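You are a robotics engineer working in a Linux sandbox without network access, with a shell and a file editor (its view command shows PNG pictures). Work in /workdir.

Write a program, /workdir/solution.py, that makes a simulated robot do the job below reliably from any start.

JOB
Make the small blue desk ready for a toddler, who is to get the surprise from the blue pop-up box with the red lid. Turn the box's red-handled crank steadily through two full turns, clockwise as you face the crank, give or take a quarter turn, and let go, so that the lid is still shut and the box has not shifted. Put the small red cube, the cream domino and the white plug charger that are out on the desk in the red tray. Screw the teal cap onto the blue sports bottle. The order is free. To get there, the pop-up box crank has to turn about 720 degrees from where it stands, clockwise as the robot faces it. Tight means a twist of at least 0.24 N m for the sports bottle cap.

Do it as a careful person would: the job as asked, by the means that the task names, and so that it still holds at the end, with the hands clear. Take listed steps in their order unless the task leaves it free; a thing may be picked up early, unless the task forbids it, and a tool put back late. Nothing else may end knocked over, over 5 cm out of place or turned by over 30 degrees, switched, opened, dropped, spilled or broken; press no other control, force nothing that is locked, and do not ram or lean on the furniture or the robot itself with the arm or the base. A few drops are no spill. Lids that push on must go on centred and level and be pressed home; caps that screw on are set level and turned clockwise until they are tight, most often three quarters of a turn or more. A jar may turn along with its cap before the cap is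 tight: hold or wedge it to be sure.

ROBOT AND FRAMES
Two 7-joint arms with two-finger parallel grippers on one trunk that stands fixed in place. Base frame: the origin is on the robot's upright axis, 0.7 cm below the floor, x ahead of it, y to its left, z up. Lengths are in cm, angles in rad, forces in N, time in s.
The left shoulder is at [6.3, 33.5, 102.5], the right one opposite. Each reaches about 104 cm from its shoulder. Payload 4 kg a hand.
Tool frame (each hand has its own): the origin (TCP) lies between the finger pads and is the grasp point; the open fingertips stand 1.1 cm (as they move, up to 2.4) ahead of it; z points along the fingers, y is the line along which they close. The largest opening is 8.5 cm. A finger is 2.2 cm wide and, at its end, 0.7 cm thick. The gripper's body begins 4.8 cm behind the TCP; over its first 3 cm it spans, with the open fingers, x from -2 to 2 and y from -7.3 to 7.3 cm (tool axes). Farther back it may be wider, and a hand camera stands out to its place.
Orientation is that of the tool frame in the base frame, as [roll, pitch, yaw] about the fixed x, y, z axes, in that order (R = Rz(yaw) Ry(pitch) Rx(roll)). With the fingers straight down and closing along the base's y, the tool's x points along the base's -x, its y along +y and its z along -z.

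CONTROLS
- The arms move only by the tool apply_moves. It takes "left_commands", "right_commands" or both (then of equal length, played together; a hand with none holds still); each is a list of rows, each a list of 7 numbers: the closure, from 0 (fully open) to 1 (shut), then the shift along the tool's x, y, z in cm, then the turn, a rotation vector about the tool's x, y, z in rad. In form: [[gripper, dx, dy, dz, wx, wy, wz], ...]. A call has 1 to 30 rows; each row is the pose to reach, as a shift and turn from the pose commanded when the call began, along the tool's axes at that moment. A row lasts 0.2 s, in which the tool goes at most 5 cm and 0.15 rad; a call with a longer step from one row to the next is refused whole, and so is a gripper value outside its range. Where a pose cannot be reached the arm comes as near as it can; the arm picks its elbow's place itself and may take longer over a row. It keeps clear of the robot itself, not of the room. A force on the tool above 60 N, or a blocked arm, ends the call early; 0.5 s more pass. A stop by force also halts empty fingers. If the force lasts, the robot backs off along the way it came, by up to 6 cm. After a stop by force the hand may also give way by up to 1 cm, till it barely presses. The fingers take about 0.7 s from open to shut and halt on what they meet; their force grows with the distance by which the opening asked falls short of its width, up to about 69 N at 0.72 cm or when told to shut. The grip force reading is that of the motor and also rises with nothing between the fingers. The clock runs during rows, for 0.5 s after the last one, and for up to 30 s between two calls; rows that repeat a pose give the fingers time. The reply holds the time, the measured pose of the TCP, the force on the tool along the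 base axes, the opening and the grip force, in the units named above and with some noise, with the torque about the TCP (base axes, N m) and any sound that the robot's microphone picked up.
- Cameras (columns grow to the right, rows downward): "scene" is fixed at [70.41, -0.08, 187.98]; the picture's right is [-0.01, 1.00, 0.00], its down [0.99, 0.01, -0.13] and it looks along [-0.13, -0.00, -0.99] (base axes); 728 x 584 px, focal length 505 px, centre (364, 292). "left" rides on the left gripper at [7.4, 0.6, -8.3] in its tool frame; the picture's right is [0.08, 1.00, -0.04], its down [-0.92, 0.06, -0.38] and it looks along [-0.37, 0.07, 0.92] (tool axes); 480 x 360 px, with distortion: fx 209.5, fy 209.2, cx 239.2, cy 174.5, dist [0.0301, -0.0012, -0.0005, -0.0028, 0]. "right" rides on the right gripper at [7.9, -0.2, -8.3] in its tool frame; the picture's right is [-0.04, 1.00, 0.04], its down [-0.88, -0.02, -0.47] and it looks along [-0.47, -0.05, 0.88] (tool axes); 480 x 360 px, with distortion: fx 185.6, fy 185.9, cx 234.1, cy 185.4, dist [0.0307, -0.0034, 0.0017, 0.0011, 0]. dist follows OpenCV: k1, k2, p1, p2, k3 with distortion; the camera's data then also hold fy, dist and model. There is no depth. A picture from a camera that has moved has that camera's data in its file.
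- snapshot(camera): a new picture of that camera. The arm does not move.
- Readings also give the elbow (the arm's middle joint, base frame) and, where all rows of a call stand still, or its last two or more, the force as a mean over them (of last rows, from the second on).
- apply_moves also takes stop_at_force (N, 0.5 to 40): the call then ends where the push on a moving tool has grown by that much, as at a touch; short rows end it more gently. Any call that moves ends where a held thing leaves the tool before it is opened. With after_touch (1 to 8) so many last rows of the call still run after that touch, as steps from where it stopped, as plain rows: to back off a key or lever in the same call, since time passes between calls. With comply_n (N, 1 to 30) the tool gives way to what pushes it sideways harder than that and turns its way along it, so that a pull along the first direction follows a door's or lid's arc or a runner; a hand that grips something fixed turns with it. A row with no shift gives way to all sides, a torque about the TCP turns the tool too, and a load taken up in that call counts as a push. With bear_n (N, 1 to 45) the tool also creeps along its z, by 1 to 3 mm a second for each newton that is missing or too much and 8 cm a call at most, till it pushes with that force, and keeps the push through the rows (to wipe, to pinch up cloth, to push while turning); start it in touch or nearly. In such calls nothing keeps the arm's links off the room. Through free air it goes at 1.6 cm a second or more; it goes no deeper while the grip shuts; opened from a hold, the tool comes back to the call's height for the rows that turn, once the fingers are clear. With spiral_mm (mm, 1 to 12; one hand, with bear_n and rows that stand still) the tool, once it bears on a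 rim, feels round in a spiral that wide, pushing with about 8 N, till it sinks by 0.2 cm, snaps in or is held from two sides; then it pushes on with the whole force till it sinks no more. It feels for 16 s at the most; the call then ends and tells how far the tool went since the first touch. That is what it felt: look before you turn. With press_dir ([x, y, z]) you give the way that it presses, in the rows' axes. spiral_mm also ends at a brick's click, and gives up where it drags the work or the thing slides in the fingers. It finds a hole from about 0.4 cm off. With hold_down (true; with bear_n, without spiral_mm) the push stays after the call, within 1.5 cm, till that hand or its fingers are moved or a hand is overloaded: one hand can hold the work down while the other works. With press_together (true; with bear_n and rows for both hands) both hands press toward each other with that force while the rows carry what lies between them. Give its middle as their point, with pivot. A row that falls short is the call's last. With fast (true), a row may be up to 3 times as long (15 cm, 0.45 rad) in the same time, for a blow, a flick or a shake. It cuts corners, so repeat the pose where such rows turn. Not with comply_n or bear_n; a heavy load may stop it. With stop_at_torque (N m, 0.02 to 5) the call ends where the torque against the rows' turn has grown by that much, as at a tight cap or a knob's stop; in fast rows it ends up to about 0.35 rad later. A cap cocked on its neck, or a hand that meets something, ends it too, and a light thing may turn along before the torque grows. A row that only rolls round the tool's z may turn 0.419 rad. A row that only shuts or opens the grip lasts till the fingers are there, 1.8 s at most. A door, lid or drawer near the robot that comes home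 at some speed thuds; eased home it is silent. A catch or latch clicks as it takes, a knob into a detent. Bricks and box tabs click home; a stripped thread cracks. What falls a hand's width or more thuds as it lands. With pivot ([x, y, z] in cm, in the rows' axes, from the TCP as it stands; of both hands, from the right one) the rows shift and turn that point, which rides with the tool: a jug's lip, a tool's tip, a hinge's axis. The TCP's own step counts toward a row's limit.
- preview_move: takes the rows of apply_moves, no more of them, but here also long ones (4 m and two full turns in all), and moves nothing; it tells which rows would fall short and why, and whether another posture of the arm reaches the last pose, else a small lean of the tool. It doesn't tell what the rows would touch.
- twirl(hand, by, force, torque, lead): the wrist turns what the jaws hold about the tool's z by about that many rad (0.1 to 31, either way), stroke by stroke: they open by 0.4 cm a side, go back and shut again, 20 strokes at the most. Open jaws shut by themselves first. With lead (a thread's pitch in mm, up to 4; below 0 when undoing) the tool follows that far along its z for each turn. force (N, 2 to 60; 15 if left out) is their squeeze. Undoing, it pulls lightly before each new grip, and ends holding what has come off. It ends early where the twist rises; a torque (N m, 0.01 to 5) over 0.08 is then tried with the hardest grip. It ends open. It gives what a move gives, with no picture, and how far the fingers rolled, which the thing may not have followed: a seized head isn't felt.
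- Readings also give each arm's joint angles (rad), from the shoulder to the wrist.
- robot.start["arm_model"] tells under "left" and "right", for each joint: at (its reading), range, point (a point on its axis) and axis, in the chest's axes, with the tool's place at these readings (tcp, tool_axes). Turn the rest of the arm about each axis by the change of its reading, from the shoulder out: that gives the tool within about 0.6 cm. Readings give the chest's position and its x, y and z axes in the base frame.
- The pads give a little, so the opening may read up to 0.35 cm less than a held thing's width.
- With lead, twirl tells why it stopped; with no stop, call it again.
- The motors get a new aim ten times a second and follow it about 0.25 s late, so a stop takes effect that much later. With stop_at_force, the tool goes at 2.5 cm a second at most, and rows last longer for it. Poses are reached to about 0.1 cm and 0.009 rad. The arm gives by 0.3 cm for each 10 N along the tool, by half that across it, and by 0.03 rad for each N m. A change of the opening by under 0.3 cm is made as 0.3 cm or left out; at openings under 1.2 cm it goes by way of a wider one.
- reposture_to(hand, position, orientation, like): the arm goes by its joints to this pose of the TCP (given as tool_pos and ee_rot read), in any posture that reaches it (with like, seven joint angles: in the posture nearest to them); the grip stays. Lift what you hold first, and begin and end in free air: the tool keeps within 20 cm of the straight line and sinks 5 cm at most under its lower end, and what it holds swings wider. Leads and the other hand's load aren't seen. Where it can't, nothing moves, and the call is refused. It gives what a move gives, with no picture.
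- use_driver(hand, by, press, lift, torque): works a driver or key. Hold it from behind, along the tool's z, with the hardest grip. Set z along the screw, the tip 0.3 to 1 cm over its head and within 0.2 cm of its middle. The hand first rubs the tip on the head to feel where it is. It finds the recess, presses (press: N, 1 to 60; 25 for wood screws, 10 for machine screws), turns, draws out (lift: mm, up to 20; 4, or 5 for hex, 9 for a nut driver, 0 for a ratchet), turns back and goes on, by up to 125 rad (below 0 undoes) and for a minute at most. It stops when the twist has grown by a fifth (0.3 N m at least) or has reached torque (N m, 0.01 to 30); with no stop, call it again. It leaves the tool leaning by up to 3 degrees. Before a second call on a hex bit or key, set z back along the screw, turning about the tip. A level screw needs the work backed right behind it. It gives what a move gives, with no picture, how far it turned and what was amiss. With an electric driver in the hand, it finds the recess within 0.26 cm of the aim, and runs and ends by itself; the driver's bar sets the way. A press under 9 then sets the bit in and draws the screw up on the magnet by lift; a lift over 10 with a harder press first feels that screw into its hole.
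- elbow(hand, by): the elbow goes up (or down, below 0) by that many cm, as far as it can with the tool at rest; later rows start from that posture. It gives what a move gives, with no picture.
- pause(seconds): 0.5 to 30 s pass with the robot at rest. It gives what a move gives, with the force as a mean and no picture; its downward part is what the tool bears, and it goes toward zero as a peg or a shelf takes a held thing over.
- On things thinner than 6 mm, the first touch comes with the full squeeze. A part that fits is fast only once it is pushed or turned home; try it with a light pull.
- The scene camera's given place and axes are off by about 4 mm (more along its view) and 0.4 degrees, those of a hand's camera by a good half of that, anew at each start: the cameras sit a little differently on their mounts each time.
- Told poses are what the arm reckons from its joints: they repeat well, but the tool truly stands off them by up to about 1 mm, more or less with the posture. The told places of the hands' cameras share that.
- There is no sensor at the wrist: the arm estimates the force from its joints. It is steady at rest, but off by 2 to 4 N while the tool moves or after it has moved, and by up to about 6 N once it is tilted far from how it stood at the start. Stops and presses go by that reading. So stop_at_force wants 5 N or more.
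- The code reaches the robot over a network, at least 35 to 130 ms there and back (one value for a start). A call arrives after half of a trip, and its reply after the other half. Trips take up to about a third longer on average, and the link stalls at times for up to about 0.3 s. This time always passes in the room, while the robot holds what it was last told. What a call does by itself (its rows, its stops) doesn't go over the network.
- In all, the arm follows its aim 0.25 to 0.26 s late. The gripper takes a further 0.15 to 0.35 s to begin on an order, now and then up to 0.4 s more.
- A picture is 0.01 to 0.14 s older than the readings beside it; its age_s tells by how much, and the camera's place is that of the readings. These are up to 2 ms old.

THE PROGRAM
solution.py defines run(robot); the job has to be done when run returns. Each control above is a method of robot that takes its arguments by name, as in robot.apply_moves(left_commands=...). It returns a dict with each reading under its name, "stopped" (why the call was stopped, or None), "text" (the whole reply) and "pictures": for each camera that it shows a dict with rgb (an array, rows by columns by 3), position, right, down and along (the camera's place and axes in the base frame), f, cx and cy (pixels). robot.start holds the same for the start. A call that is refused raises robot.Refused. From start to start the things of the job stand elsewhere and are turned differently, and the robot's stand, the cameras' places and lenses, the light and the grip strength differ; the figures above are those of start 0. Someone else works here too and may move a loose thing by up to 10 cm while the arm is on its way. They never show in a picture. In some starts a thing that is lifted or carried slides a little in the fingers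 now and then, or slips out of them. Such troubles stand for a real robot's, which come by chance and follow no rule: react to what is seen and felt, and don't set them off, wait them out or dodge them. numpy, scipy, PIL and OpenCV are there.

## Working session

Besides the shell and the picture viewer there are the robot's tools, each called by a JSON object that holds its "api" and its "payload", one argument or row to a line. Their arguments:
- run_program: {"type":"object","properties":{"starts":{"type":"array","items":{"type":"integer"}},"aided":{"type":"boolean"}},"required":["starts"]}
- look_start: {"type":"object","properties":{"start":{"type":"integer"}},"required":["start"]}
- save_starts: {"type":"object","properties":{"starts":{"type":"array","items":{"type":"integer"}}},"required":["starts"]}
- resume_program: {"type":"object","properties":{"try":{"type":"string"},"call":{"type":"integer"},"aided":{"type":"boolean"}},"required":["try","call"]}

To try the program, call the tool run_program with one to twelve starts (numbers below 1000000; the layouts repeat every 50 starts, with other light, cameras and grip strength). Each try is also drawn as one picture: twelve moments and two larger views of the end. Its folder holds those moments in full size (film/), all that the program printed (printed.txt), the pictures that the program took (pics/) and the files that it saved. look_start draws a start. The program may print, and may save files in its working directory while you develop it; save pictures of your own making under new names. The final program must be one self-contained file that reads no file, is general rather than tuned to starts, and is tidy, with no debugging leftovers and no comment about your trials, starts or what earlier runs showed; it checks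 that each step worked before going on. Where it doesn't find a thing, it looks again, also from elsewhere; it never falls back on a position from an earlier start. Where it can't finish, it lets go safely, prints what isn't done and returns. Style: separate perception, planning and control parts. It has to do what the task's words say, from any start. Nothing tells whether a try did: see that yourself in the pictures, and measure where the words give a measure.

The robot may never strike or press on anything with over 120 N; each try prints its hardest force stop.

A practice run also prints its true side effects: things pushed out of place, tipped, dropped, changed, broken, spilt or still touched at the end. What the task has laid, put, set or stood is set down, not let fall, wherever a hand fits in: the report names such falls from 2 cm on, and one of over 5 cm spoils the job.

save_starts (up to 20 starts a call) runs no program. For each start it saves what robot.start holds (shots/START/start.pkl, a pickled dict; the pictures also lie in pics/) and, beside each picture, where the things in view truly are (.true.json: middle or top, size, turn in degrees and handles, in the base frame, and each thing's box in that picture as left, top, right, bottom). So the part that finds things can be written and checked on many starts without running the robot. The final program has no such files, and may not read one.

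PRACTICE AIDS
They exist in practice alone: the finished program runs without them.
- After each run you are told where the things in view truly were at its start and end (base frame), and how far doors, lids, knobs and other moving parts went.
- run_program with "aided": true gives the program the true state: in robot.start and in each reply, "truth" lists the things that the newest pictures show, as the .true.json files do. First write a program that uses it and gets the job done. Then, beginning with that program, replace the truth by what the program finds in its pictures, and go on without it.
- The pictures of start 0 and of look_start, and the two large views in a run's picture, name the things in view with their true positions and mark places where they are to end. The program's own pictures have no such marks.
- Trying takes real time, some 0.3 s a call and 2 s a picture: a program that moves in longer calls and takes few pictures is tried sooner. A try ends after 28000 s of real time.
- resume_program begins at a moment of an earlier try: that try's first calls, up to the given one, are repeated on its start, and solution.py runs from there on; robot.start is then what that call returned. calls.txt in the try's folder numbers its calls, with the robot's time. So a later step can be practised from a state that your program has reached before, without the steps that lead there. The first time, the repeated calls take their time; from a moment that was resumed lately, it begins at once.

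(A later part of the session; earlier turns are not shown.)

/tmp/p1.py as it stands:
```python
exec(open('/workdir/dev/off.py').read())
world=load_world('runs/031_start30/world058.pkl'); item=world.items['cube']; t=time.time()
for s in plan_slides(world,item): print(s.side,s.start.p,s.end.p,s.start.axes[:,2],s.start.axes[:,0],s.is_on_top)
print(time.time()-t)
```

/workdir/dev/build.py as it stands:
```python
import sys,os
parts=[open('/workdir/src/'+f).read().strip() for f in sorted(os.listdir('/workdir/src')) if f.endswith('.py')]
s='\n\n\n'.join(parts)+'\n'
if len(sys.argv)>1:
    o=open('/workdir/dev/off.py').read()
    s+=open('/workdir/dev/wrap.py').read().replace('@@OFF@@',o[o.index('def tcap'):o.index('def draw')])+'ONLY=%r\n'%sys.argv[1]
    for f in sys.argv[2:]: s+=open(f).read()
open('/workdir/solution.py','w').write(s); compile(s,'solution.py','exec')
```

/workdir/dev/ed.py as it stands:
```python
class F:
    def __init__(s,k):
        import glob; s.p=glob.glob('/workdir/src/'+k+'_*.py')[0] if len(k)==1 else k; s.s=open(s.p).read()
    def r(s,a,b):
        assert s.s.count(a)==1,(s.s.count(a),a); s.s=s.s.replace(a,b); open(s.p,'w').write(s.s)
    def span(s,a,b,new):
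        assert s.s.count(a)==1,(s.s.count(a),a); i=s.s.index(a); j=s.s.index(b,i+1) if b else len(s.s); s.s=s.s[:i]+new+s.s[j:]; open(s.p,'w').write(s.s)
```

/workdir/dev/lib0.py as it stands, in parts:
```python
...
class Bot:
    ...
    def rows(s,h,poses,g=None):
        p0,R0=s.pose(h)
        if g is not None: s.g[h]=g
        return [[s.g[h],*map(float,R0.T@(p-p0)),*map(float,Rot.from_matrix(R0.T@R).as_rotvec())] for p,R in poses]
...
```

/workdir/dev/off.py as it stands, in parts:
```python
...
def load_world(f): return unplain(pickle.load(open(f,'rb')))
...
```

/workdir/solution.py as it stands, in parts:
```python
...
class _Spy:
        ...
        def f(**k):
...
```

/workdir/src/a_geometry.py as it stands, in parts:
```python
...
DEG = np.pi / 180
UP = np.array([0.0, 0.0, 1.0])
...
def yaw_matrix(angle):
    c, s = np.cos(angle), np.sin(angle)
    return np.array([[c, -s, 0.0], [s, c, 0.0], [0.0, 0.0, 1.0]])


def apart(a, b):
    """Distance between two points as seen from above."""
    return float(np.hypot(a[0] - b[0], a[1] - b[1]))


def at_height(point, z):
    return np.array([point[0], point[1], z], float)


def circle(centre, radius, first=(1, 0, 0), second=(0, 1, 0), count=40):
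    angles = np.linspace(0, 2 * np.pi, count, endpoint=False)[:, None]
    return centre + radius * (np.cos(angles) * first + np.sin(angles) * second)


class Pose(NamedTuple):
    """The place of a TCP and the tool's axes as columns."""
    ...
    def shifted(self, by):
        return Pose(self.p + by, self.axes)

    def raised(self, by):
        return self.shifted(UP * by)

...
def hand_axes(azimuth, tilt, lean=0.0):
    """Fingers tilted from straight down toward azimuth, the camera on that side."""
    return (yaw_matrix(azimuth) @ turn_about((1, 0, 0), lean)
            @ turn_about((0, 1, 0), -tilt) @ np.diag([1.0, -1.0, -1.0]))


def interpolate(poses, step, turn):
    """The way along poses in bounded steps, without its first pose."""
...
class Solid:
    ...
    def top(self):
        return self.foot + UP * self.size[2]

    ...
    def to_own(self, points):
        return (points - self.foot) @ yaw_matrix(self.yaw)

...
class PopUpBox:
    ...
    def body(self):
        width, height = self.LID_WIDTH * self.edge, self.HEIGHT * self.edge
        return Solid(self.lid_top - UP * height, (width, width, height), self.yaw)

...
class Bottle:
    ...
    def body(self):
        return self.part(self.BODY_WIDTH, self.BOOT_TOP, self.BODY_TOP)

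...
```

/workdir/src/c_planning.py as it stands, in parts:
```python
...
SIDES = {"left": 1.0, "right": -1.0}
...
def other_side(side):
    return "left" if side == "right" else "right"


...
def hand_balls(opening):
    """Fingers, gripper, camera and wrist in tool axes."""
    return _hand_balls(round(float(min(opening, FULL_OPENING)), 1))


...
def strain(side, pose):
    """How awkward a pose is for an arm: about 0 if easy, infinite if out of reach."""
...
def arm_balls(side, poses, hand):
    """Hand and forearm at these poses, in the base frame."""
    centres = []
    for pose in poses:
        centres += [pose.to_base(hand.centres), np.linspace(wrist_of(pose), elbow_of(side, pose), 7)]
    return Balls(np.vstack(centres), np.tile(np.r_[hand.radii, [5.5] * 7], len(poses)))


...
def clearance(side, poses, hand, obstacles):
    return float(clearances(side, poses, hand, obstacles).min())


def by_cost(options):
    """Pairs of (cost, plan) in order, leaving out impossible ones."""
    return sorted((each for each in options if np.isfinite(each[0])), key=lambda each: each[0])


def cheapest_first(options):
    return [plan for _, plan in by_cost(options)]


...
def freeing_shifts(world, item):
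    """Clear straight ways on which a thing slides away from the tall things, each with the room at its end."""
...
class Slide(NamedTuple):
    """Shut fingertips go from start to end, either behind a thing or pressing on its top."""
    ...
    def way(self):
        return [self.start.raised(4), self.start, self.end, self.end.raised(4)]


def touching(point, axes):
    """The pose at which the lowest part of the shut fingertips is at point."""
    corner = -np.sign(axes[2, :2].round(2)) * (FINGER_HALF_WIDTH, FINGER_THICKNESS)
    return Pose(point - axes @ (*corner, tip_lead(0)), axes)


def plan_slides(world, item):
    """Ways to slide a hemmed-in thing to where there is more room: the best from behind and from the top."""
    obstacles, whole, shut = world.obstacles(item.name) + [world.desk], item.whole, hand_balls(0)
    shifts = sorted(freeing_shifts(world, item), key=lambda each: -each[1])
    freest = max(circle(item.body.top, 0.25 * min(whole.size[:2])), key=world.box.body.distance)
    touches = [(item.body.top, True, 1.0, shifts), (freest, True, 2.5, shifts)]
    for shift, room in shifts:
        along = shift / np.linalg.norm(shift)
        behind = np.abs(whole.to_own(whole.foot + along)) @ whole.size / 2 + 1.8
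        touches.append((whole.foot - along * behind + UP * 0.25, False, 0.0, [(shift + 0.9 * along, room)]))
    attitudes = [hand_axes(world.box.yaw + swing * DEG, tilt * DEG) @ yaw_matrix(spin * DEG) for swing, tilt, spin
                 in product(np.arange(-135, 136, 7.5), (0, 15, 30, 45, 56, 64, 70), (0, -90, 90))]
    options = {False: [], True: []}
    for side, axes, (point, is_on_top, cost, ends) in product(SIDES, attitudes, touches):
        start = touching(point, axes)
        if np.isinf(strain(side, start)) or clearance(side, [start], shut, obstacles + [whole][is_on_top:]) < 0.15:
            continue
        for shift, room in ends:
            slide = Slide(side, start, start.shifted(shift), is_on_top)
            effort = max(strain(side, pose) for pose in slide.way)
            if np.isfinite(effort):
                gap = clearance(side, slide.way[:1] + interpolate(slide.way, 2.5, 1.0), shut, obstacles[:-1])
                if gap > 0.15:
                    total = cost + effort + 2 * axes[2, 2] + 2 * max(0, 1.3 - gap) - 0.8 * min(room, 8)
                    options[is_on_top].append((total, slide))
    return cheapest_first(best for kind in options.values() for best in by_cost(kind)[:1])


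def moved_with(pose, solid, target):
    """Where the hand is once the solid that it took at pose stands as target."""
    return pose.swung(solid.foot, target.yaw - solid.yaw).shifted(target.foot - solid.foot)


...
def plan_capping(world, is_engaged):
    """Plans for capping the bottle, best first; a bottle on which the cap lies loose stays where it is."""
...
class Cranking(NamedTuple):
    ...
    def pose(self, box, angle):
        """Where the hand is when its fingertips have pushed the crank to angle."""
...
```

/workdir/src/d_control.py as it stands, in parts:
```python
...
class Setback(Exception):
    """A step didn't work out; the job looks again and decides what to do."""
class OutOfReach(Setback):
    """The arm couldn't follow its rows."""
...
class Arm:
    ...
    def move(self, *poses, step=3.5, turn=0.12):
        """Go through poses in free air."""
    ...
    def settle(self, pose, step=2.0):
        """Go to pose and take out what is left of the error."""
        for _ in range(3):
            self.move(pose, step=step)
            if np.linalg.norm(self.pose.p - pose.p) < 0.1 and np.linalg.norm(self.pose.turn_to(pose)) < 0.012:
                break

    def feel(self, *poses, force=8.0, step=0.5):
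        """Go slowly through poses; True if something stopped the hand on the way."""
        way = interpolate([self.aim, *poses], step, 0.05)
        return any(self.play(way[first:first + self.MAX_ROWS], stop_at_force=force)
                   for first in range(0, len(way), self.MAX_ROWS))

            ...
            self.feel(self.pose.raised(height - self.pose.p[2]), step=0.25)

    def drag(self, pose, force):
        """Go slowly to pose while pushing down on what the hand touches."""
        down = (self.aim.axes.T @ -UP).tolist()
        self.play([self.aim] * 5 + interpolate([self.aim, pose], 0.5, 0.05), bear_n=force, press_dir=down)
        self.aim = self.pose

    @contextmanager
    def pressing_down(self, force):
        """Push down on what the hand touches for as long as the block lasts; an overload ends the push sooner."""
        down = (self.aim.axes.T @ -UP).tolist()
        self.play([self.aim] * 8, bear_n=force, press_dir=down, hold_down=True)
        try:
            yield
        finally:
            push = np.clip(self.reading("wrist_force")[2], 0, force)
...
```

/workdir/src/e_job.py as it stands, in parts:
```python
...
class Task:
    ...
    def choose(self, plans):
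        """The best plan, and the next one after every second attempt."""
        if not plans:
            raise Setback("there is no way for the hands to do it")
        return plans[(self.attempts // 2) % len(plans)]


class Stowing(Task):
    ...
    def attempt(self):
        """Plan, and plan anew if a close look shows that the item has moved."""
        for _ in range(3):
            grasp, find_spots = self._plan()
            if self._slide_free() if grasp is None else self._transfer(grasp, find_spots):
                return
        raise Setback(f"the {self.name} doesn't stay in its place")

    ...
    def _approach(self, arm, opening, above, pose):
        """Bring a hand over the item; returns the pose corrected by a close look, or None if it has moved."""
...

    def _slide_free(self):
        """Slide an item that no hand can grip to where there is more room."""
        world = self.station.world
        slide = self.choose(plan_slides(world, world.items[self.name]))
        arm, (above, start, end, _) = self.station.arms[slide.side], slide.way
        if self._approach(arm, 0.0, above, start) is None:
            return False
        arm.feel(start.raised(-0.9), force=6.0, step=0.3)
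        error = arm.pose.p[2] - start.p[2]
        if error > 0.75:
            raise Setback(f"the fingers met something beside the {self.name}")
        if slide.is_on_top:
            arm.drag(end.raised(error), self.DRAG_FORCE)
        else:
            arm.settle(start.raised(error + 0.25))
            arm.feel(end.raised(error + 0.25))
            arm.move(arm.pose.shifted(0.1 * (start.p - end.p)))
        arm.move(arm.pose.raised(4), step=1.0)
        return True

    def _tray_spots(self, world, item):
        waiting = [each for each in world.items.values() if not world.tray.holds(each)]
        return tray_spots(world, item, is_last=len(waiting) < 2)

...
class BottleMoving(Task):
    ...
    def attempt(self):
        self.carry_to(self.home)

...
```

```bash
cd /workdir && for s in 30 80; do sed -n 7,32p runs/032_start$s/log.txt | cut -c1-220; done
```

```text
# 5 look_from_elsewhere 0.0s missing set() cha 76.7 24.8 68.6 cub 75.8 1.7 68.6 dom 75.1 34.0 68.6
offsets {'left': array([ 0.14,  0.18, -0.86]), 'right': array([-0.1 , -0.04, -0.04])}
    6 L open_to<_approach<_slide_free t 26.1 [38.03, 31.72, 117.0] F [2.0, 1.2, 0.1] Tz -0.07 -0.17 w 0.0 29.1  
    7 L _try_reposture<reposture<travel<_approach<_s t 30.2 [62.0, 16.12, 110.62] F [0.3, 1.3, -1.4] Tz -0.06 -0.19 w 0.0 29.3 J -0.2 0.7 -0.0 1.2 -1.0 1.5 0.3 E 135 
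    9 L move<_try_travel<travel<_approach t 33.4 [75.69, 3.31, 77.47] F [-0.9, 2.6, -0.1] Tz -0.06 0.17 w 0.0 28.9 J 0.0 1.4 -0.1 0.7 -1.0 1.2 0.4 E 109 
    10 snap left view<_approach<_slide_free
    11 L feel<_slide_free t 37.5 [75.86, 3.24, 72.93] F [-0.8, 0.8, 2.8] Tz -0.06 0.19 w 0.0 28.8  
@ 12 cube block moved [0.2 2.3 0. ] tilt 90
    12 L drag<_slide_free t 43.3 [76.89, 12.72, 70.07] F [0.1, -5.0, 8.2] Tz -0.08 -0.13 w 0.0 28.9  
    13 L move<_slide_free t 44.6 [76.71, 13.17, 73.12] F [0.9, 0.1, -1.5] Tz -0.07 -0.06 w 0.0 28.9  
# 13 attempt 11.4s putting the cube in the tray
    15 L move<_try_travel<rest<stand_back t 47.7 [62.07, 16.17, 110.73] F [-1.4, 0.8, -0.9] Tz -0.08 0.12 w 0.0 28.5 J -0.2 0.7 -0.1 1.2 -0.9 1.5 0.3 E 136 
    16 L _try_reposture<reposture<rest<stand_back t 51.8 [37.99, 31.68, 116.99] F [2.5, 0.7, 0.3] Tz -0.07 -0.18 w 0.0 28.7 J -0.7 -0.4 0.0 2.2 -0.9 1.2 1.4 E 140 
    17 L open_to<rest<stand_back t 53.4 [38.0, 31.67, 117.0] F [2.3, 0.5, 0.3] Tz -0.07 -0.16 w 8.48 0.0  
    18 snap scene view<look_round<stand_back
    19 snap left view<look_round<stand_back
    20 snap right view<look_round<stand_back
# 20 look_round 4.2s lev 0.4|lid -0.3 -0.4 0.4|hdl -0.1 -0.3 0.2 0.0|bot -0.4 -0.1 -0.4|cap -0.6 -0.0 1|tray -0.6 -0.3 0.5 0.1|cub -0.5 -0.1 0.2 25|dom -0.7 -0.4 -0.0 1|cha -0.7 -0.4 -0.0 0
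    21 L open_to<_approach<_transfer t 61.5 [37.99, 31.67, 117.0] F [2.2, 0.6, 0.4] Tz -0.06 -0.16 w 4.12 0.1  
    22 L _try_reposture<reposture<travel<_approach<_t t 65.1 [61.98, 16.12, 110.54] F [0.7, 1.2, -0.7] Tz -0.16 -0.06 w 4.12 0.0 J -0.1 0.6 -0.0 1.0 -0.7 1.6 1.7 E 136 
    24 L move<_try_travel<travel<_approach t 68.0 [76.07, 10.54, 77.64] F [1.1, -0.3, -0.9] Tz -0.05 -0.08 w 4.12 0.1 J 0.0 1.4 -0.0 0.6 -0.7 1.3 1.8 E 111 
    25 snap left view<_approach<_transfer
    26 L move<_pick<_transfer t 69.1 [76.0, 8.49, 74.89] F [-1.2, 1.9, -0.7] Tz -0.05 0.2 w 4.12 0.1  
    27 snap left view<_follow<_pick
# 27 _follow 0.0s cub -0.1 0.1 0.2 29
    28 L move<settle<_pick t 69.9 [76.15, 8.41, 74.9] F [-1.0, 1.8, -0.9] Tz -0.06 0.12 w 4.12 0.0  
# 5 look_from_elsewhere 0.0s missing set() cha 77.1 25.1 68.4 dom 75.6 34.4 68.4 cub 76.2 1.9 68.4
offsets {'left': array([ 0.06,  0.12, -0.06]), 'right': array([ 0.26, -0.06,  0.04])}
    6 L open_to<_approach<_slide_free t 26.5 [38.03, 28.07, 116.98] F [-0.8, 1.9, -0.2] Tz 0.29 -0.32 w 0.0 61.8  
    7 L _try_reposture<reposture<travel<_approach<_s t 30.2 [61.98, 16.12, 110.38] F [-3.7, 3.5, 3.0] Tz 0.39 0.36 w 0.0 62.1 J -0.2 0.6 -0.0 1.2 -0.9 1.5 0.3 E 135 
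    9 L move<_try_travel<travel<_approach t 33.6 [75.98, 3.36, 77.32] F [-3.1, 1.9, 4.0] Tz 0.39 0.34 w 0.0 62.2 J 0.0 1.4 -0.1 0.6 -1.0 1.2 0.4 E 109 
    10 snap left view<_approach<_slide_free
    11 L feel<_slide_free t 38.3 [76.17, 3.43, 72.85] F [-2.4, 2.7, 5.5] Tz 0.4 0.22 w 0.0 61.9  STOP in row 17 (left hand): F by as muc
@ 12 cube block moved [0.2 2.6 0. ] tilt 90
    12 L drag<_slide_free t 44.0 [77.0, 13.56, 70.54] F [-2.2, 1.8, 4.0] Tz 0.38 0.18 w 0.0 62.0  
    13 L move<_slide_free t 45.5 [77.03, 13.55, 74.55] F [-2.1, 1.4, 0.5] Tz 0.39 0.12 w 0.0 61.8  
# 13 attempt 11.1s putting the cube in the tray
    15 L move<_try_travel<rest<stand_back t 48.6 [61.92, 16.23, 110.34] F [-1.9, 0.7, 0.1] Tz 0.44 0.01 w 0.0 62.6 J -0.2 0.6 -0.1 1.2 -0.9 1.5 0.3 E 136 
    16 L _try_reposture<reposture<rest<stand_back t 52.4 [37.95, 28.06, 117.0] F [0.6, -0.4, 0.8] Tz 0.4 -0.07 w 0.0 62.4 J -0.5 -0.5 0.0 2.2 -0.9 1.1 1.3 E 140 
    17 L open_to<rest<stand_back t 54.2 [37.96, 28.06, 116.99] F [0.6, -0.5, 0.8] Tz 0.4 -0.06 w 8.5 0.0  
    18 snap scene view<look_round<stand_back
    19 snap left view<look_round<stand_back
    20 snap right view<look_round<stand_back
# 20 look_round 4.3s lev 0.2|lid -0.1 -0.1 0.3|hdl -0.0 -0.1 0.1 0.2|bot -0.1 0.1 -0.3|cap -0.4 0.1 0|tray -0.3 0.0 0.8 0.1|cub -0.1 0.0 0.2 -14|dom -0.3 -0.1 -0.0 1|cha -0.3 -0.0 0.0 0
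    21 L open_to<_approach<_transfer t 62.0 [37.96, 28.06, 116.99] F [0.6, -0.5, 0.8] Tz 0.41 -0.06 w 4.13 0.0  
    22 L _try_reposture<reposture<travel<_approach<_t t 65.6 [61.96, 16.13, 110.4] F [-1.3, 3.5, 3.4] Tz 0.46 0.03 w 4.13 0.1 J -0.1 0.6 -0.0 1.1 -0.7 1.5 1.7 E 136 
    24 L move<_try_travel<travel<_approach t 68.5 [75.99, 11.08, 77.32] F [-3.7, 2.6, 3.1] Tz 0.33 0.34 w 4.13 0.1 J 0.0 1.3 -0.0 0.7 -0.8 1.2 1.8 E 113 
    25 snap left view<_approach<_transfer
    26 L move<_pick<_transfer t 69.8 [76.14, 8.88, 74.75] F [-1.7, 3.5, -0.8] Tz 0.34 0.12 w 4.13 0.0  
    27 snap left view<_follow<_pick
# 27 _follow 0.0s cub -0.1 0.2 0.2 -15
    28 L move<settle<_pick t 70.9 [76.22, 8.86, 74.69] F [-2.2, 2.5, 2.3] Tz 0.33 0.14 w 4.13 0.1  
```

View /workdir/runs/032_start30/film.png

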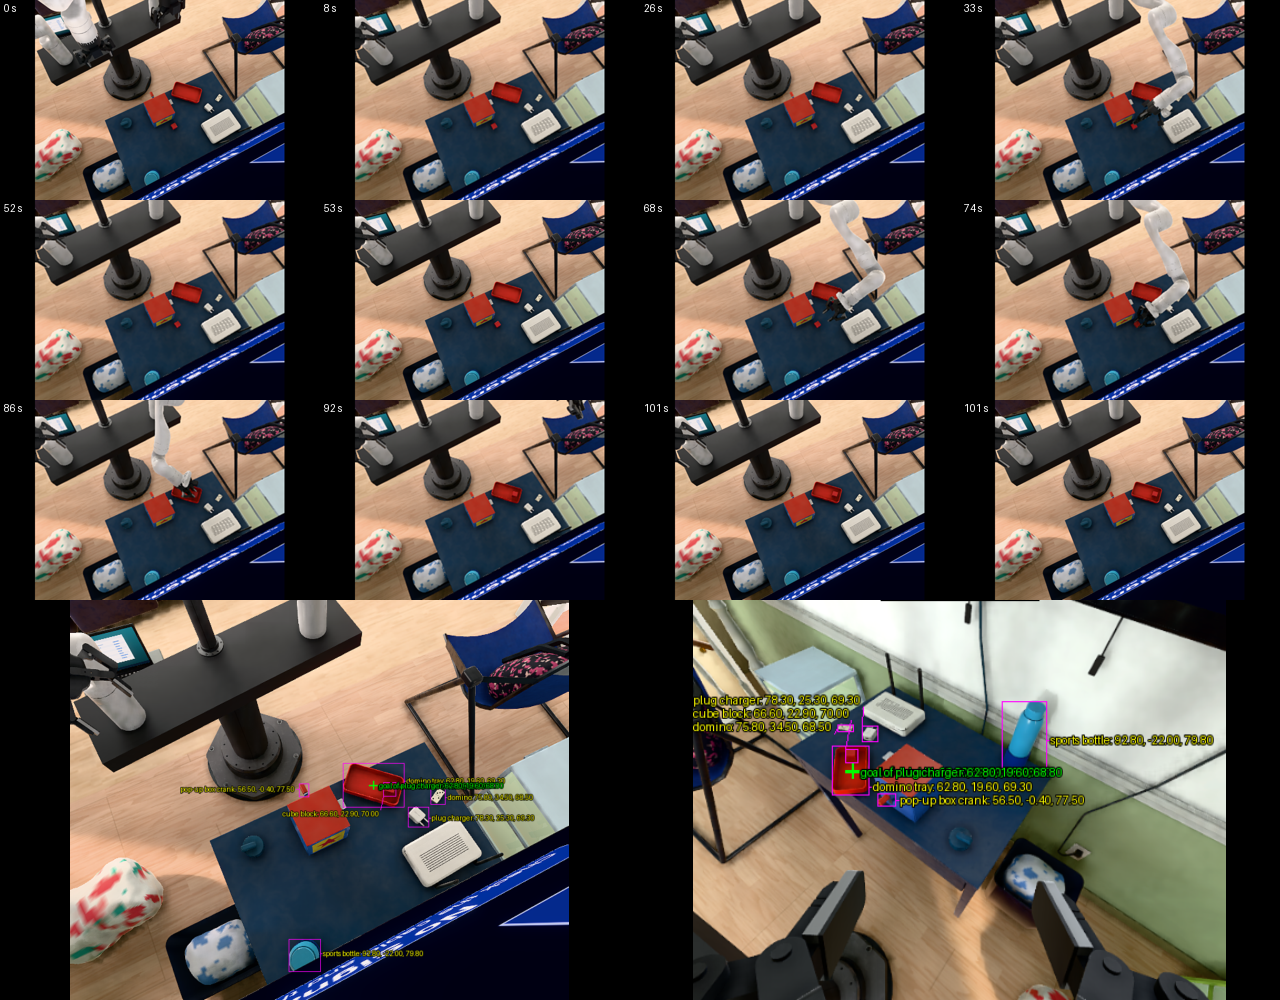

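```bash
cd /workdir && python3 - <<'E'
exec(open('/workdir/dev/ed.py').read())
e=F('c')
e.span('def plan_slides(','def moved_with(','''def slide_strokes(world, item):
    """Where fingertips can touch a thing to free it: a cost, the point, their shift and whether it is on top.

    A top is pressed near its trailing edge, so that the thing doesn't roll.
    """
    whole = item.whole
    aside = max(circle(whole.top, 0.25 * min(whole.size[:2])), key=world.box.body.distance) - whole.top
    for shift, room in freeing_shifts(world, item):
        along, gain = shift / np.linalg.norm(shift), 0.8 * min(room, 8)
        behind = np.abs(whole.to_own(whole.foot + along)) @ whole.size / 2 + 1.8
        yield -gain, whole.foot - along * behind + UP * 0.25, shift + 0.9 * along, False
        trailing = item.body.top - along * 0.3 * min(whole.size)
        yield 1.0 - gain, trailing, shift, True
        yield 2.5 - gain, trailing + aside - along * (aside @ along), shift, True


def plan_slides(world, item):
    """Ways to slide a hemmed-in thing to where there is more room: the best from behind and from the top."""
    obstacles, shut = world.obstacles(item.name), hand_balls(0)
    strokes, options = list(slide_strokes(world, item)), {False: [], True: []}
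    for side, swing, tilt, spin in product(SIDES, np.arange(-135, 136, 7.5), (0, 15, 30, 45, 56, 64, 70), (0, -90, 90)):
        axes = hand_axes(world.box.yaw + swing * DEG, tilt * DEG) @ yaw_matrix(spin * DEG)
        if clearance(side, [touching(item.body.top, axes)], shut, obstacles) < -2:
            continue
        for cost, point, shift, is_on_top in strokes:
            slide = Slide(side, touching(point, axes), touching(point + shift, axes), is_on_top)
            under = [world.desk] if is_on_top else [world.desk, item.whole]
            if np.isinf(strain(side, slide.start)) or clearance(side, [slide.start], shut, obstacles + under) < 0.15:
                continue
            gap = clearance(side, slide.way[:1] + interpolate(slide.way, 2.5, 1.0), shut, obstacles)
            if gap > 0.15:
                effort = max(strain(side, pose) for pose in slide.way)
                options[is_on_top].append((cost + effort + 2 * axes[2, 2] + 2 * max(0, 1.3 - gap), slide))
    return cheapest_first(best for kind in options.values() for best in by_cost(kind)[:1])


''')
e=F('e')
e.span('    def _slide_free(self):','    def _tray_spots(','''    def _slide_free(self):
        """Slide an item that no hand can grip to where there is more room."""
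        world = self.station.world
        item = world.items[self.name]
        slide = self.choose(plan_slides(world, item))
        arm, stroke = self.station.arms[slide.side], slide.end.p - slide.start.p
        if self._approach(arm, 0.0, slide.way[0], slide.start) is None:
            return False
        start = slide.start.shifted(world.items[self.name].body.foot - item.body.foot)
        arm.settle(start.raised(4))
        if arm.feel(start.raised(-1.1), force=6.0, step=0.3) and arm.pose.p[2] > start.p[2] + 0.75:
            raise Setback(f"the fingers met something beside the {self.name}")
        if slide.is_on_top:
            with arm.pressing_down(self.DRAG_FORCE):
                arm.move(arm.aim.shifted(stroke), step=0.5)
        else:
            arm.settle(Pose(at_height(start.p, arm.pose.p[2] + 0.25), start.axes))
            arm.feel(arm.aim.shifted(stroke))
            arm.move(arm.pose.shifted(-0.1 * stroke))
        arm.move(arm.pose.raised(4), step=1.0)
        return True

''')
e=F('d')
e.span('    def drag(self','    @contextmanager','')
E
python3 dev/build.py u; python3 /tmp/p1.py; export OMP_NUM_THREADS=1 OPENBLAS_NUM_THREADS=1; time timeout 500 python3 dev/mc4.py $(cat /tmp/K)
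```

```text
left [75.75  2.23 73.09] [76.74 12.18 73.09] [ 0.03 -0.83 -0.56] [1.   0.03 0.  ] True
left [73.38  6.22 70.47] [75.85  3.2  70.47] [ 0.03 -0.9  -0.44] [ 0.01 -0.44  0.9 ] False
7.335782289505005
126 box 65,19 y-7 e12.1 cube X0 own 9.4,3.6 yaw 161 gaps box 1.3 tray 4.8 bottle 3.2
132 box 64,-3 y-5 e12.5 cube X0 own 10.5,1.4 yaw -82 gaps box 2.4 tray 6.7 bottle 5.4
151 box 59,-9 y-0 e12.4 cube X0 own 10.2,-9.5 yaw -143 gaps box 3.2 tray 9.0 bottle 4.4
Counter({'sT': 19, 'X0': 3, 'ssT': 2}) 20.0264151096344
real	2m20.669s
user	4m32.837s
sys	0m0.153s
```

{"api": "run_program", "payload": {
  "starts": [30,80,130],
  "aided": true
}}

```text
start 30: the program ran to its end; ended at 102 s after 49 calls; force stops 0; side effects: none; picture: runs/033_start30/film.png
truly, at the start (base frame, cm): pop-up box crank middle [56.5, -0.4, 77.5], turned to 0.0 degrees (shut 0.0, open 360.0); cube block middle [76.1, 1.7, 69.6], turned -93.0 degrees; domino tray middle [62.8, 19.6, 69.3], turned -140.0 degrees; domino middle [75.8, 34.5, 68.5], turned 110.0 degrees; domino tray top [62.8, 19.6, 68.5], turned -140.0 degrees; plug charger middle [78.3, 25.3, 69.3], turned 13.0 degrees; sports bottle middle [92.8, -22.0, 79.8], turned 169.0 degrees; pop-up box lid middle [65.2, -1.1, 81.0], turned to 0.5 degrees (shut 0.0, open 115.0); sports bottle cap middle [60.4, -20.4, 70.6], turned -96.0 degrees
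truly, at the end (base frame, cm): pop-up box crank middle [56.5, -0.4, 77.5], turned to 0.0 degrees (shut 0.0, open 360.0); cube block middle [66.5, 23.0, 70.0], turned -49.0 degrees; domino tray middle [62.8, 19.6, 69.3], turned -140.0 degrees; domino middle [75.8, 34.5, 68.5], turned 110.0 degrees; domino tray top [62.8, 19.6, 68.5], turned -140.0 degrees; plug charger middle [78.3, 25.3, 69.3], turned 13.0 degrees; sports bottle middle [92.8, -22.0, 79.8], turned 169.0 degrees
truly, parts that move: pop-up box crank turns from 0 (shut) to 360 (open) degrees: 0 at the start, 0 to 0 on the way, 0 at the end; pop-up box lid turns from 0 (shut) to 115 (open) degrees: 0.5 at the start, 0.2 to 0.5 on the way, 0.2 at the end; small desk drawer slides from 0 (shut) to 289 (open) mm: 0 at the start, 0 to 0 on the way, 0 at the end
Not done: putting the domino in the tray; putting the charger in the tray; screwing the cap onto the bottle; turning the crank twice (it has turned -0 degrees).

start 80: the program ran to its end; ended at 106 s after 50 calls; force stops 0; side effects: none; picture: runs/033_start80/film.png
truly, at the start (base frame, cm): pop-up box crank middle [56.5, -0.4, 77.5], turned to 0.0 degrees (shut 0.0, open 360.0); cube block middle [76.1, 1.7, 69.6], turned -93.0 degrees; domino tray middle [62.8, 19.6, 69.3], turned -140.0 degrees; domino middle [75.8, 34.5, 68.5], turned 110.0 degrees; domino tray top [62.8, 19.6, 68.5], turned -140.0 degrees; plug charger middle [78.3, 25.3, 69.3], turned 13.0 degrees; sports bottle middle [92.8, -22.0, 79.8], turned 169.0 degrees; pop-up box lid middle [65.2, -1.1, 81.0], turned to 0.5 degrees (shut 0.0, open 115.0); sports bottle cap middle [60.4, -20.4, 70.6], turned -96.0 degrees; pop-up box middle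 [65.2, -1.3, 74.4], turned 174.0 degrees
truly, at the end (base frame, cm): pop-up box crank middle [56.5, -0.4, 77.5], turned to 0.0 degrees (shut 0.0, open 360.0); cube block middle [66.8, 23.0, 70.0], turned 40.0 degrees; domino tray middle [62.8, 19.6, 69.3], turned -140.0 degrees; domino middle [75.8, 34.5, 68.5], turned 110.0 degrees; domino tray top [62.8, 19.6, 68.5], turned -140.0 degrees; plug charger middle [78.3, 25.3, 69.3], turned 13.0 degrees; sports bottle middle [92.8, -22.0, 79.8], turned 169.0 degrees
truly, parts that move: pop-up box crank turns from 0 (shut) to 360 (open) degrees: 0 at the start, 0 to 0 on the way, 0 at the end; pop-up box lid turns from 0 (shut) to 115 (open) degrees: 0.5 at the start, 0 to 0.5 on the way, 0 at the end; small desk drawer slides from 0 (shut) to 289 (open) mm: 0 at the start, 0 to 0 on the way, 0 at the end; pop-up box frog slides from 0 (shut) to 96 (open) mm: 1.5 at the start, 1 to 1.5 on the way, 1 at the end
Not done: putting the domino in the tray; putting the charger in the tray; screwing the cap onto the bottle; turning the crank twice (it has turned -0 degrees).

start 130: the program ran to its end; ended at 110 s after 53 calls; force stops 0; side effects: none; picture: runs/033_start130/film.png
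truly, at the start (base frame, cm): pop-up box crank middle [56.5, -0.4, 77.5], turned to 0.0 degrees (shut 0.0, open 360.0); cube block middle [76.1, 1.7, 69.6], turned -93.0 degrees; domino tray middle [62.8, 19.6, 69.3], turned -140.0 degrees; domino middle [75.8, 34.5, 68.5], turned 110.0 degrees; domino tray top [62.8, 19.6, 68.5], turned -140.0 degrees; plug charger middle [78.3, 25.3, 69.3], turned 13.0 degrees; sports bottle middle [92.8, -22.0, 79.8], turned 169.0 degrees; pop-up box lid middle [65.2, -1.1, 81.0], turned to 0.5 degrees (shut 0.0, open 115.0)
truly, at the end (base frame, cm): pop-up box crank middle [56.5, -0.4, 77.5], turned to 0.0 degrees (shut 0.0, open 360.0); cube block middle [59.0, 16.4, 70.0], turned -140.0 degrees; domino tray middle [62.8, 19.6, 69.3], turned -140.0 degrees; domino middle [75.8, 34.5, 68.5], turned 110.0 degrees; domino tray top [62.8, 19.6, 68.5], turned -140.0 degrees; plug charger middle [78.3, 25.3, 69.3], turned 13.0 degrees; sports bottle middle [92.8, -22.0, 79.8], turned 169.0 degrees
truly, parts that move: pop-up box crank turns from 0 (shut) to 360 (open) degrees: 0 at the start, 0 to 0 on the way, 0 at the end; pop-up box lid turns from 0 (shut) to 115 (open) degrees: 0.5 at the start, 0 to 0.5 on the way, 0 at the end; small desk drawer slides from 0 (shut) to 289 (open) mm: 0 at the start, 0 to 0 on the way, 0 at the end
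Not done: putting the domino in the tray; putting the charger in the tray; screwing the cap onto the bottle; turning the crank twice (it has turned -0 degrees).
```

```bash
cd /workdir && for s in 30 80 130; do sed -n 11,28p runs/033_start$s/log.txt | grep -E "slide_free|^@|^#|!!" | cut -c1-200; done
```

```text
    10 snap left view<_approach<_slide_free
    11 L move<settle<_slide_free t 34.0 [76.03, 2.7, 77.53] F [-0.4, 1.8, 1.2] Tz -0.11 0.01 w 0.0 27.3  
    12 L move<settle<_slide_free t 34.8 [76.05, 2.52, 77.54] F [-1.2, 1.6, 1.0] Tz -0.12 0.0 w 0.0 27.3  
    13 L feel<_slide_free t 38.7 [76.13, 2.59, 72.92] F [-2.9, 0.8, 5.6] Tz -0.12 0.21 w 0.0 27.8  
@ 14 cube block moved [0.2 0.  0. ] tilt 0
    14 L pressing_down<__enter__<_slide_free t 40.9 [76.2, 2.57, 72.92] F [-3.0, 0.8, 7.9] Tz -0.12 0.18 w 0.0 27.7  
@ 15 cube block moved [1.  9.7 0. ] tilt 0
    15 L move<_slide_free t 45.4 [77.22, 12.29, 72.91] F [-1.5, -1.4, 6.4] Tz -0.13 0.13 w 0.0 27.8  
@ 16 cube block moved [-0.2  0.3  0. ] tilt 0
    16 L pressing_down<__exit__<_slide_free t 46.4 [77.1, 12.6, 72.94] F [-0.4, 1.3, 0.2] Tz -0.14 0.11 w 0.0 27.5  
    17 L move<_slide_free t 47.8 [77.06, 12.6, 76.93] F [-1.6, 1.3, -0.9] Tz -0.14 0.1 w 0.0 27.9  
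# 17 attempt 10.2s putting the cube in the tray
    10 snap left view<_approach<_slide_free
    11 L move<settle<_slide_free t 33.6 [76.16, 2.68, 77.27] F [-3.3, 1.7, 3.4] Tz 0.29 0.36 w 0.0 64.2  
    12 L feel<_slide_free t 37.7 [76.17, 2.69, 72.86] F [-2.1, 3.0, 6.0] Tz 0.33 0.09 w 0.0 64.0  STOP in row 17 (left hand): F by as muc
    13 L pressing_down<__enter__<_slide_free t 39.9 [76.18, 2.69, 72.85] F [-1.7, 2.6, 8.6] Tz 0.31 0.09 w 0.0 63.5  
@ 14 cube block moved [1.  9.8 0. ] tilt 0
    14 L move<_slide_free t 44.5 [77.18, 12.51, 72.86] F [-1.8, -1.0, 5.0] Tz 0.31 0.19 w 0.0 63.8  
    15 L pressing_down<__exit__<_slide_free t 45.5 [77.11, 12.58, 73.16] F [-2.1, 1.4, 0.2] Tz 0.31 0.15 w 0.0 63.6  
    16 L move<_slide_free t 47.0 [77.14, 12.64, 77.13] F [-2.6, 2.6, 2.0] Tz 0.29 0.07 w 0.0 63.3  
# 16 attempt 9.2s putting the cube in the tray
# 23 look_round 4.6s lev 0.2|lid -0.1 -0.1 0.3|hdl -0.1 -0.2 0.1 0.0|bot -0.2 0.1 -0.3|cap -0.5 0.1 4|tray -0.3 -0.0 0.6 0.2|cub -0.1 0.0 0.2 11|dom -0.3 -0.1 -0.0 0|cha -0.4 -0.0 0.0 0
    10 snap left view<_approach<_slide_free
    11 L move<settle<_slide_free t 33.8 [76.26, 2.76, 77.45] F [2.4, 2.1, -0.3] Tz -0.19 -0.36 w 0.0 39.4  
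    12 L feel<_slide_free t 38.0 [76.29, 2.7, 72.9] F [4.4, 2.7, 2.2] Tz -0.21 -0.41 w 0.0 39.3  STOP in row 17 (left hand): F by as muc
@ 13 cube block moved [0.2 0.  0. ] tilt 0
    13 L pressing_down<__enter__<_slide_free t 40.1 [76.36, 2.69, 72.86] F [3.1, 2.2, 8.6] Tz -0.2 -0.39 w 0.0 39.4  
@ 14 cube block moved [-2.8  9.4  0. ] tilt 0
    14 L move<_slide_free t 44.6 [73.56, 12.12, 72.85] F [4.6, 0.0, 5.6] Tz -0.21 -0.33 w 0.0 39.2  
@ 15 cube block moved [-0.1  0.3  0. ] tilt 0
    15 L pressing_down<__exit__<_slide_free t 45.6 [73.4, 12.35, 72.94] F [4.0, 2.4, 0.5] Tz -0.2 -0.47 w 0.0 39.2  
    16 L move<_slide_free t 46.9 [73.34, 12.35, 76.94] F [5.5, 2.2, -0.1] Tz -0.21 -0.47 w 0.0 39.7  
# 16 attempt 9.9s putting the cube in the tray
```

```bash
cd /workdir && python3 - <<'E'
exec(open('/workdir/dev/ed.py').read())
e=F('e')
e.r('''raise Setback(f"there is no clear way for the {arm.side} hand")''','''raise OutOfReach(f"there is no clear way for the {arm.side} hand")''')
e.r('''        self.attempts = 0
''','''        self.attempts = self.dead_ends = 0
''')
e.r('''"""The best plan, and the next one after every second attempt."""''','''"""The best plan; the next one after two attempts, or after one that the arms couldn't follow."""''')
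e.r('plans[(self.attempts // 2) % len(plans)]','plans[(self.attempts + self.dead_ends) // 2 % len(plans)]')
e.r('''            print(f"Setback in {task}: {setback}.")
''','''            print(f"Setback in {task}: {setback}.")
            task.dead_ends += isinstance(setback, OutOfReach)
''')
e=F('d')
e.r('''"""The arm couldn't follow its rows."""''','''"""The arm can't go where the plan wants it."""''')
E
cat > /tmp/k1.py <<'E'
exec(open('/workdir/dev/off.py').read())
from multiprocessing import Pool
def one(f):
    w=load_world(f); w.items={}; t=time.time(); P=plan_capping(w,False); hand=hand_balls(8.5); s=f[-6:-4]+' %d %.0fs'%(len(P),time.time()-t)
    for p in P[:3]:
        holder=arm_balls(other_side(p.side),[p.hold],hand)
        s+=' | %s carry %.0f first %d tilt %.0f gap %.1f over %.1f'%(p.side,apart(p.place,w.bottle.foot),p.is_cap_first,p.grasp.pose.tilt/DEG,clearance(p.side,[p.grasp.pose,p.grasp.above],hand,[holder]),clearance(p.side,[p.over],hand,[holder]))
    return s
print('\n'.join(Pool(2).map(one,sorted(glob.glob('worlds2/*.pkl')),1)))
E
OMP_NUM_THREADS=1 python3 /tmp/k1.py
```

```text
00 2 1s | left carry 0 first 0 tilt 60 gap 3.4 over 6.7 | left carry 0 first 0 tilt 60 gap 8.7 over 6.6
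01 12 3s | left carry 4 first 0 tilt 25 gap 3.0 over 5.2 | left carry 4 first 0 tilt 25 gap 3.6 over 3.6 | left carry 0 first 1 tilt 45 gap -4.4 over 6.3
02 13 4s | right carry 33 first 0 tilt 35 gap 21.2 over 5.6 | right carry 33 first 0 tilt 45 gap 27.6 over 5.5 | right carry 32 first 0 tilt 45 gap 25.8 over 2.8
03 9 4s | right carry 14 first 0 tilt 45 gap 22.3 over 4.9 | right carry 14 first 0 tilt 52 gap 23.1 over 4.8 | right carry 10 first 0 tilt 35 gap 20.3 over 3.3
04 13 4s | right carry 18 first 0 tilt 25 gap 21.2 over 2.5 | right carry 15 first 0 tilt 25 gap 19.5 over 2.5 | right carry 17 first 0 tilt 35 gap 20.9 over 4.4
05 3 1s | left carry 0 first 0 tilt 25 gap 1.6 over 5.4 | left carry 0 first 0 tilt 35 gap 3.2 over 6.0 | right carry 0 first 1 tilt 35 gap -2.4 over 3.6
06 8 3s | left carry 0 first 0 tilt 45 gap 11.0 over 5.6 | left carry 0 first 0 tilt 45 gap 10.9 over 3.8 | left carry 1 first 0 tilt 45 gap 11.3 over 5.6
07 7 4s | right carry 15 first 0 tilt 45 gap 25.0 over 5.1 | right carry 15 first 0 tilt 52 gap 25.0 over 5.0 | right carry 14 first 0 tilt 45 gap 25.2 over 3.4
08 12 4s | right carry 19 first 0 tilt 35 gap 20.2 over 4.1 | right carry 19 first 0 tilt 45 gap 20.6 over 4.1 | right carry 19 first 0 tilt 35 gap 20.8 over 6.4
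09 13 9s | right carry 10 first 0 tilt 45 gap 21.7 over 5.6 | right carry 10 first 0 tilt 60 gap 21.1 over 5.4 | right carry 11 first 0 tilt 60 gap 23.7 over 5.4
10 12 5s | right carry 14 first 0 tilt 52 gap 21.1 over 4.4 | right carry 14 first 0 tilt 45 gap 21.1 over 4.5 | right carry 21 first 0 tilt 52 gap 24.7 over 4.4
11 13 3s | right carry 24 first 0 tilt 35 gap 22.9 over 4.1 | right carry 24 first 0 tilt 35 gap 22.8 over 6.3 | right carry 0 first 0 tilt 45 gap 5.6 over 2.2
12 12 4s | right carry 0 first 0 tilt 60 gap 10.6 over 1.5 | right carry 8 first 0 tilt 60 gap 4.5 over 1.7 | right carry 8 first 0 tilt 45 gap 3.4 over 2.4
13 10 2s | right carry 17 first 0 tilt 35 gap 23.6 over 6.4 | right carry 17 first 0 tilt 45 gap 23.7 over 6.2 | right carry 16 first 0 tilt 45 gap 26.1 over 6.3
14 12 2s | right carry 25 first 0 tilt 52 gap 24.7 over 4.7 | right carry 25 first 0 tilt 45 gap 25.4 over 4.7 | right carry 25 first 0 tilt 52 gap 25.4 over 5.0
15 12 3s | right carry 11 first 0 tilt 35 gap 20.3 over 4.0 | right carry 11 first 0 tilt 35 gap 20.3 over 6.1 | right carry 13 first 0 tilt 25 gap 18.0 over 2.4
16 7 1s | right carry 3 first 0 tilt 52 gap 23.1 over 4.5 | right carry 5 first 0 tilt 52 gap 22.8 over 4.6 | right carry 3 first 0 tilt 45 gap 22.5 over 4.5
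17 6 2s | right carry 11 first 0 tilt 45 gap 25.2 over 5.0 | right carry 11 first 0 tilt 52 gap 25.2 over 5.0 | right carry 10 first 0 tilt 60 gap 25.9 over 4.9
18 12 2s | right carry 10 first 0 tilt 25 gap 21.5 over 4.0 | right carry 10 first 0 tilt 25 gap 21.5 over 6.0 | right carry 9 first 0 tilt 25 gap 19.1 over 3.3
19 12 2s | left carry 0 first 1 tilt 45 gap -5.4 over 5.6 | left carry 0 first 1 tilt 45 gap -4.5 over 3.8 | left carry 3 first 1 tilt 45 gap -5.2 over 5.5
20 13 3s | right carry 21 first 0 tilt 45 gap 26.7 over 5.1 | right carry 21 first 0 tilt 52 gap 25.5 over 5.1 | right carry 18 first 0 tilt 45 gap 24.1 over 5.2
21 4 2s | right carry 13 first 0 tilt 45 gap 25.2 over 5.2 | right carry 13 first 0 tilt 52 gap 26.6 over 5.1 | right carry 11 first 0 tilt 45 gap 21.8 over 2.7
22 9 2s | right carry 32 first 0 tilt 45 gap 28.0 over 5.0 | right carry 32 first 0 tilt 52 gap 28.0 over 5.0 | right carry 32 first 0 tilt 45 gap 26.4 over 3.3
23 10 5s | right carry 16 first 0 tilt 52 gap 26.7 over 5.0 | right carry 17 first 0 tilt 45 gap 24.8 over 5.1 | right carry 16 first 0 tilt 60 gap 26.7 over 4.9
24 13 3s | left carry 8 first 0 tilt 52 gap 11.8 over 5.6 | left carry 7 first 0 tilt 52 gap 13.8 over 5.6 | left carry 8 first 0 tilt 52 gap 11.0 over 5.6
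25 12 4s | right carry 27 first 0 tilt 25 gap 25.0 over 3.9 | right carry 27 first 0 tilt 25 gap 29.0 over 5.9 | right carry 27 first 0 tilt 35 gap 30.8 over 5.9
26 7 2s | right carry 30 first 0 tilt 52 gap 27.4 over 4.6 | right carry 30 first 0 tilt 45 gap 26.7 over 4.6 | right carry 27 first 0 tilt 52 gap 25.9 over 4.6
27 10 4s | right carry 25 first 0 tilt 52 gap 26.4 over 4.6 | right carry 25 first 0 tilt 45 gap 25.8 over 4.6 | right carry 21 first 0 tilt 52 gap 24.0 over 4.6
28 12 5s | left carry 9 first 0 tilt 35 gap 2.0 over 5.4 | left carry 9 first 0 tilt 35 gap 1.8 over 3.9 | left carry 8 first 1 tilt 35 gap 0.1 over 5.4
29 13 2s | left carry 0 first 1 tilt 25 gap -2.8 over 5.1 | left carry 0 first 1 tilt 25 gap -2.9 over 3.5 | left carry 4 first 1 tilt 35 gap 0.6 over 5.4
30 12 6s | right carry 21 first 0 tilt 52 gap 25.4 over 4.6 | right carry 18 first 0 tilt 52 gap 25.4 over 4.6 | right carry 21 first 0 tilt 60 gap 25.5 over 4.5
31 12 2s | left carry 0 first 0 tilt 60 gap 3.7 over 2.3 | right carry 0 first 0 tilt 60 gap 10.5 over 2.0 | right carry 0 first 0 tilt 35 gap 4.5 over 2.6
32 6 2s | right carry 9 first 0 tilt 45 gap 23.0 over 4.9 | right carry 6 first 0 tilt 45 gap 20.6 over 4.9 | right carry 9 first 0 tilt 52 gap 23.1 over 4.8
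33 10 2s | right carry 14 first 0 tilt 52 gap 27.1 over 4.9 | right carry 14 first 0 tilt 60 gap 25.8 over 5.0 | right carry 11 first 0 tilt 52 gap 25.9 over 3.3
34 2 2s | right carry 12 first 0 tilt 52 gap 25.8 over 4.8 | right carry 12 first 0 tilt 45 gap 25.1 over 4.8
35 5 2s | right carry 3 first 0 tilt 35 gap 18.3 over 5.1 | right carry 3 first 0 tilt 35 gap 19.0 over 3.4 | right carry 4 first 0 tilt 35 gap 23.4 over 3.4
36 12 2s | right carry 20 first 0 tilt 45 gap 25.0 over 3.3 | right carry 17 first 0 tilt 45 gap 22.3 over 3.2 | right carry 20 first 0 tilt 60 gap 25.7 over 3.4
37 12 2s | right carry 26 first 0 tilt 52 gap 23.3 over 6.0 | right carry 27 first 0 tilt 52 gap 24.6 over 6.0 | right carry 26 first 0 tilt 45 gap 23.2 over 6.0
```

```bash
cd /workdir && python3 dev/build.py dhucw && (OMP_NUM_THREADS=1 OPENBLAS_NUM_THREADS=1 nohup nice python3 dev/mc3.py 'range(100,400)' icw > /tmp/mc3.out 2>&1 &) ; sleep 1
```

```text
(no output)
```

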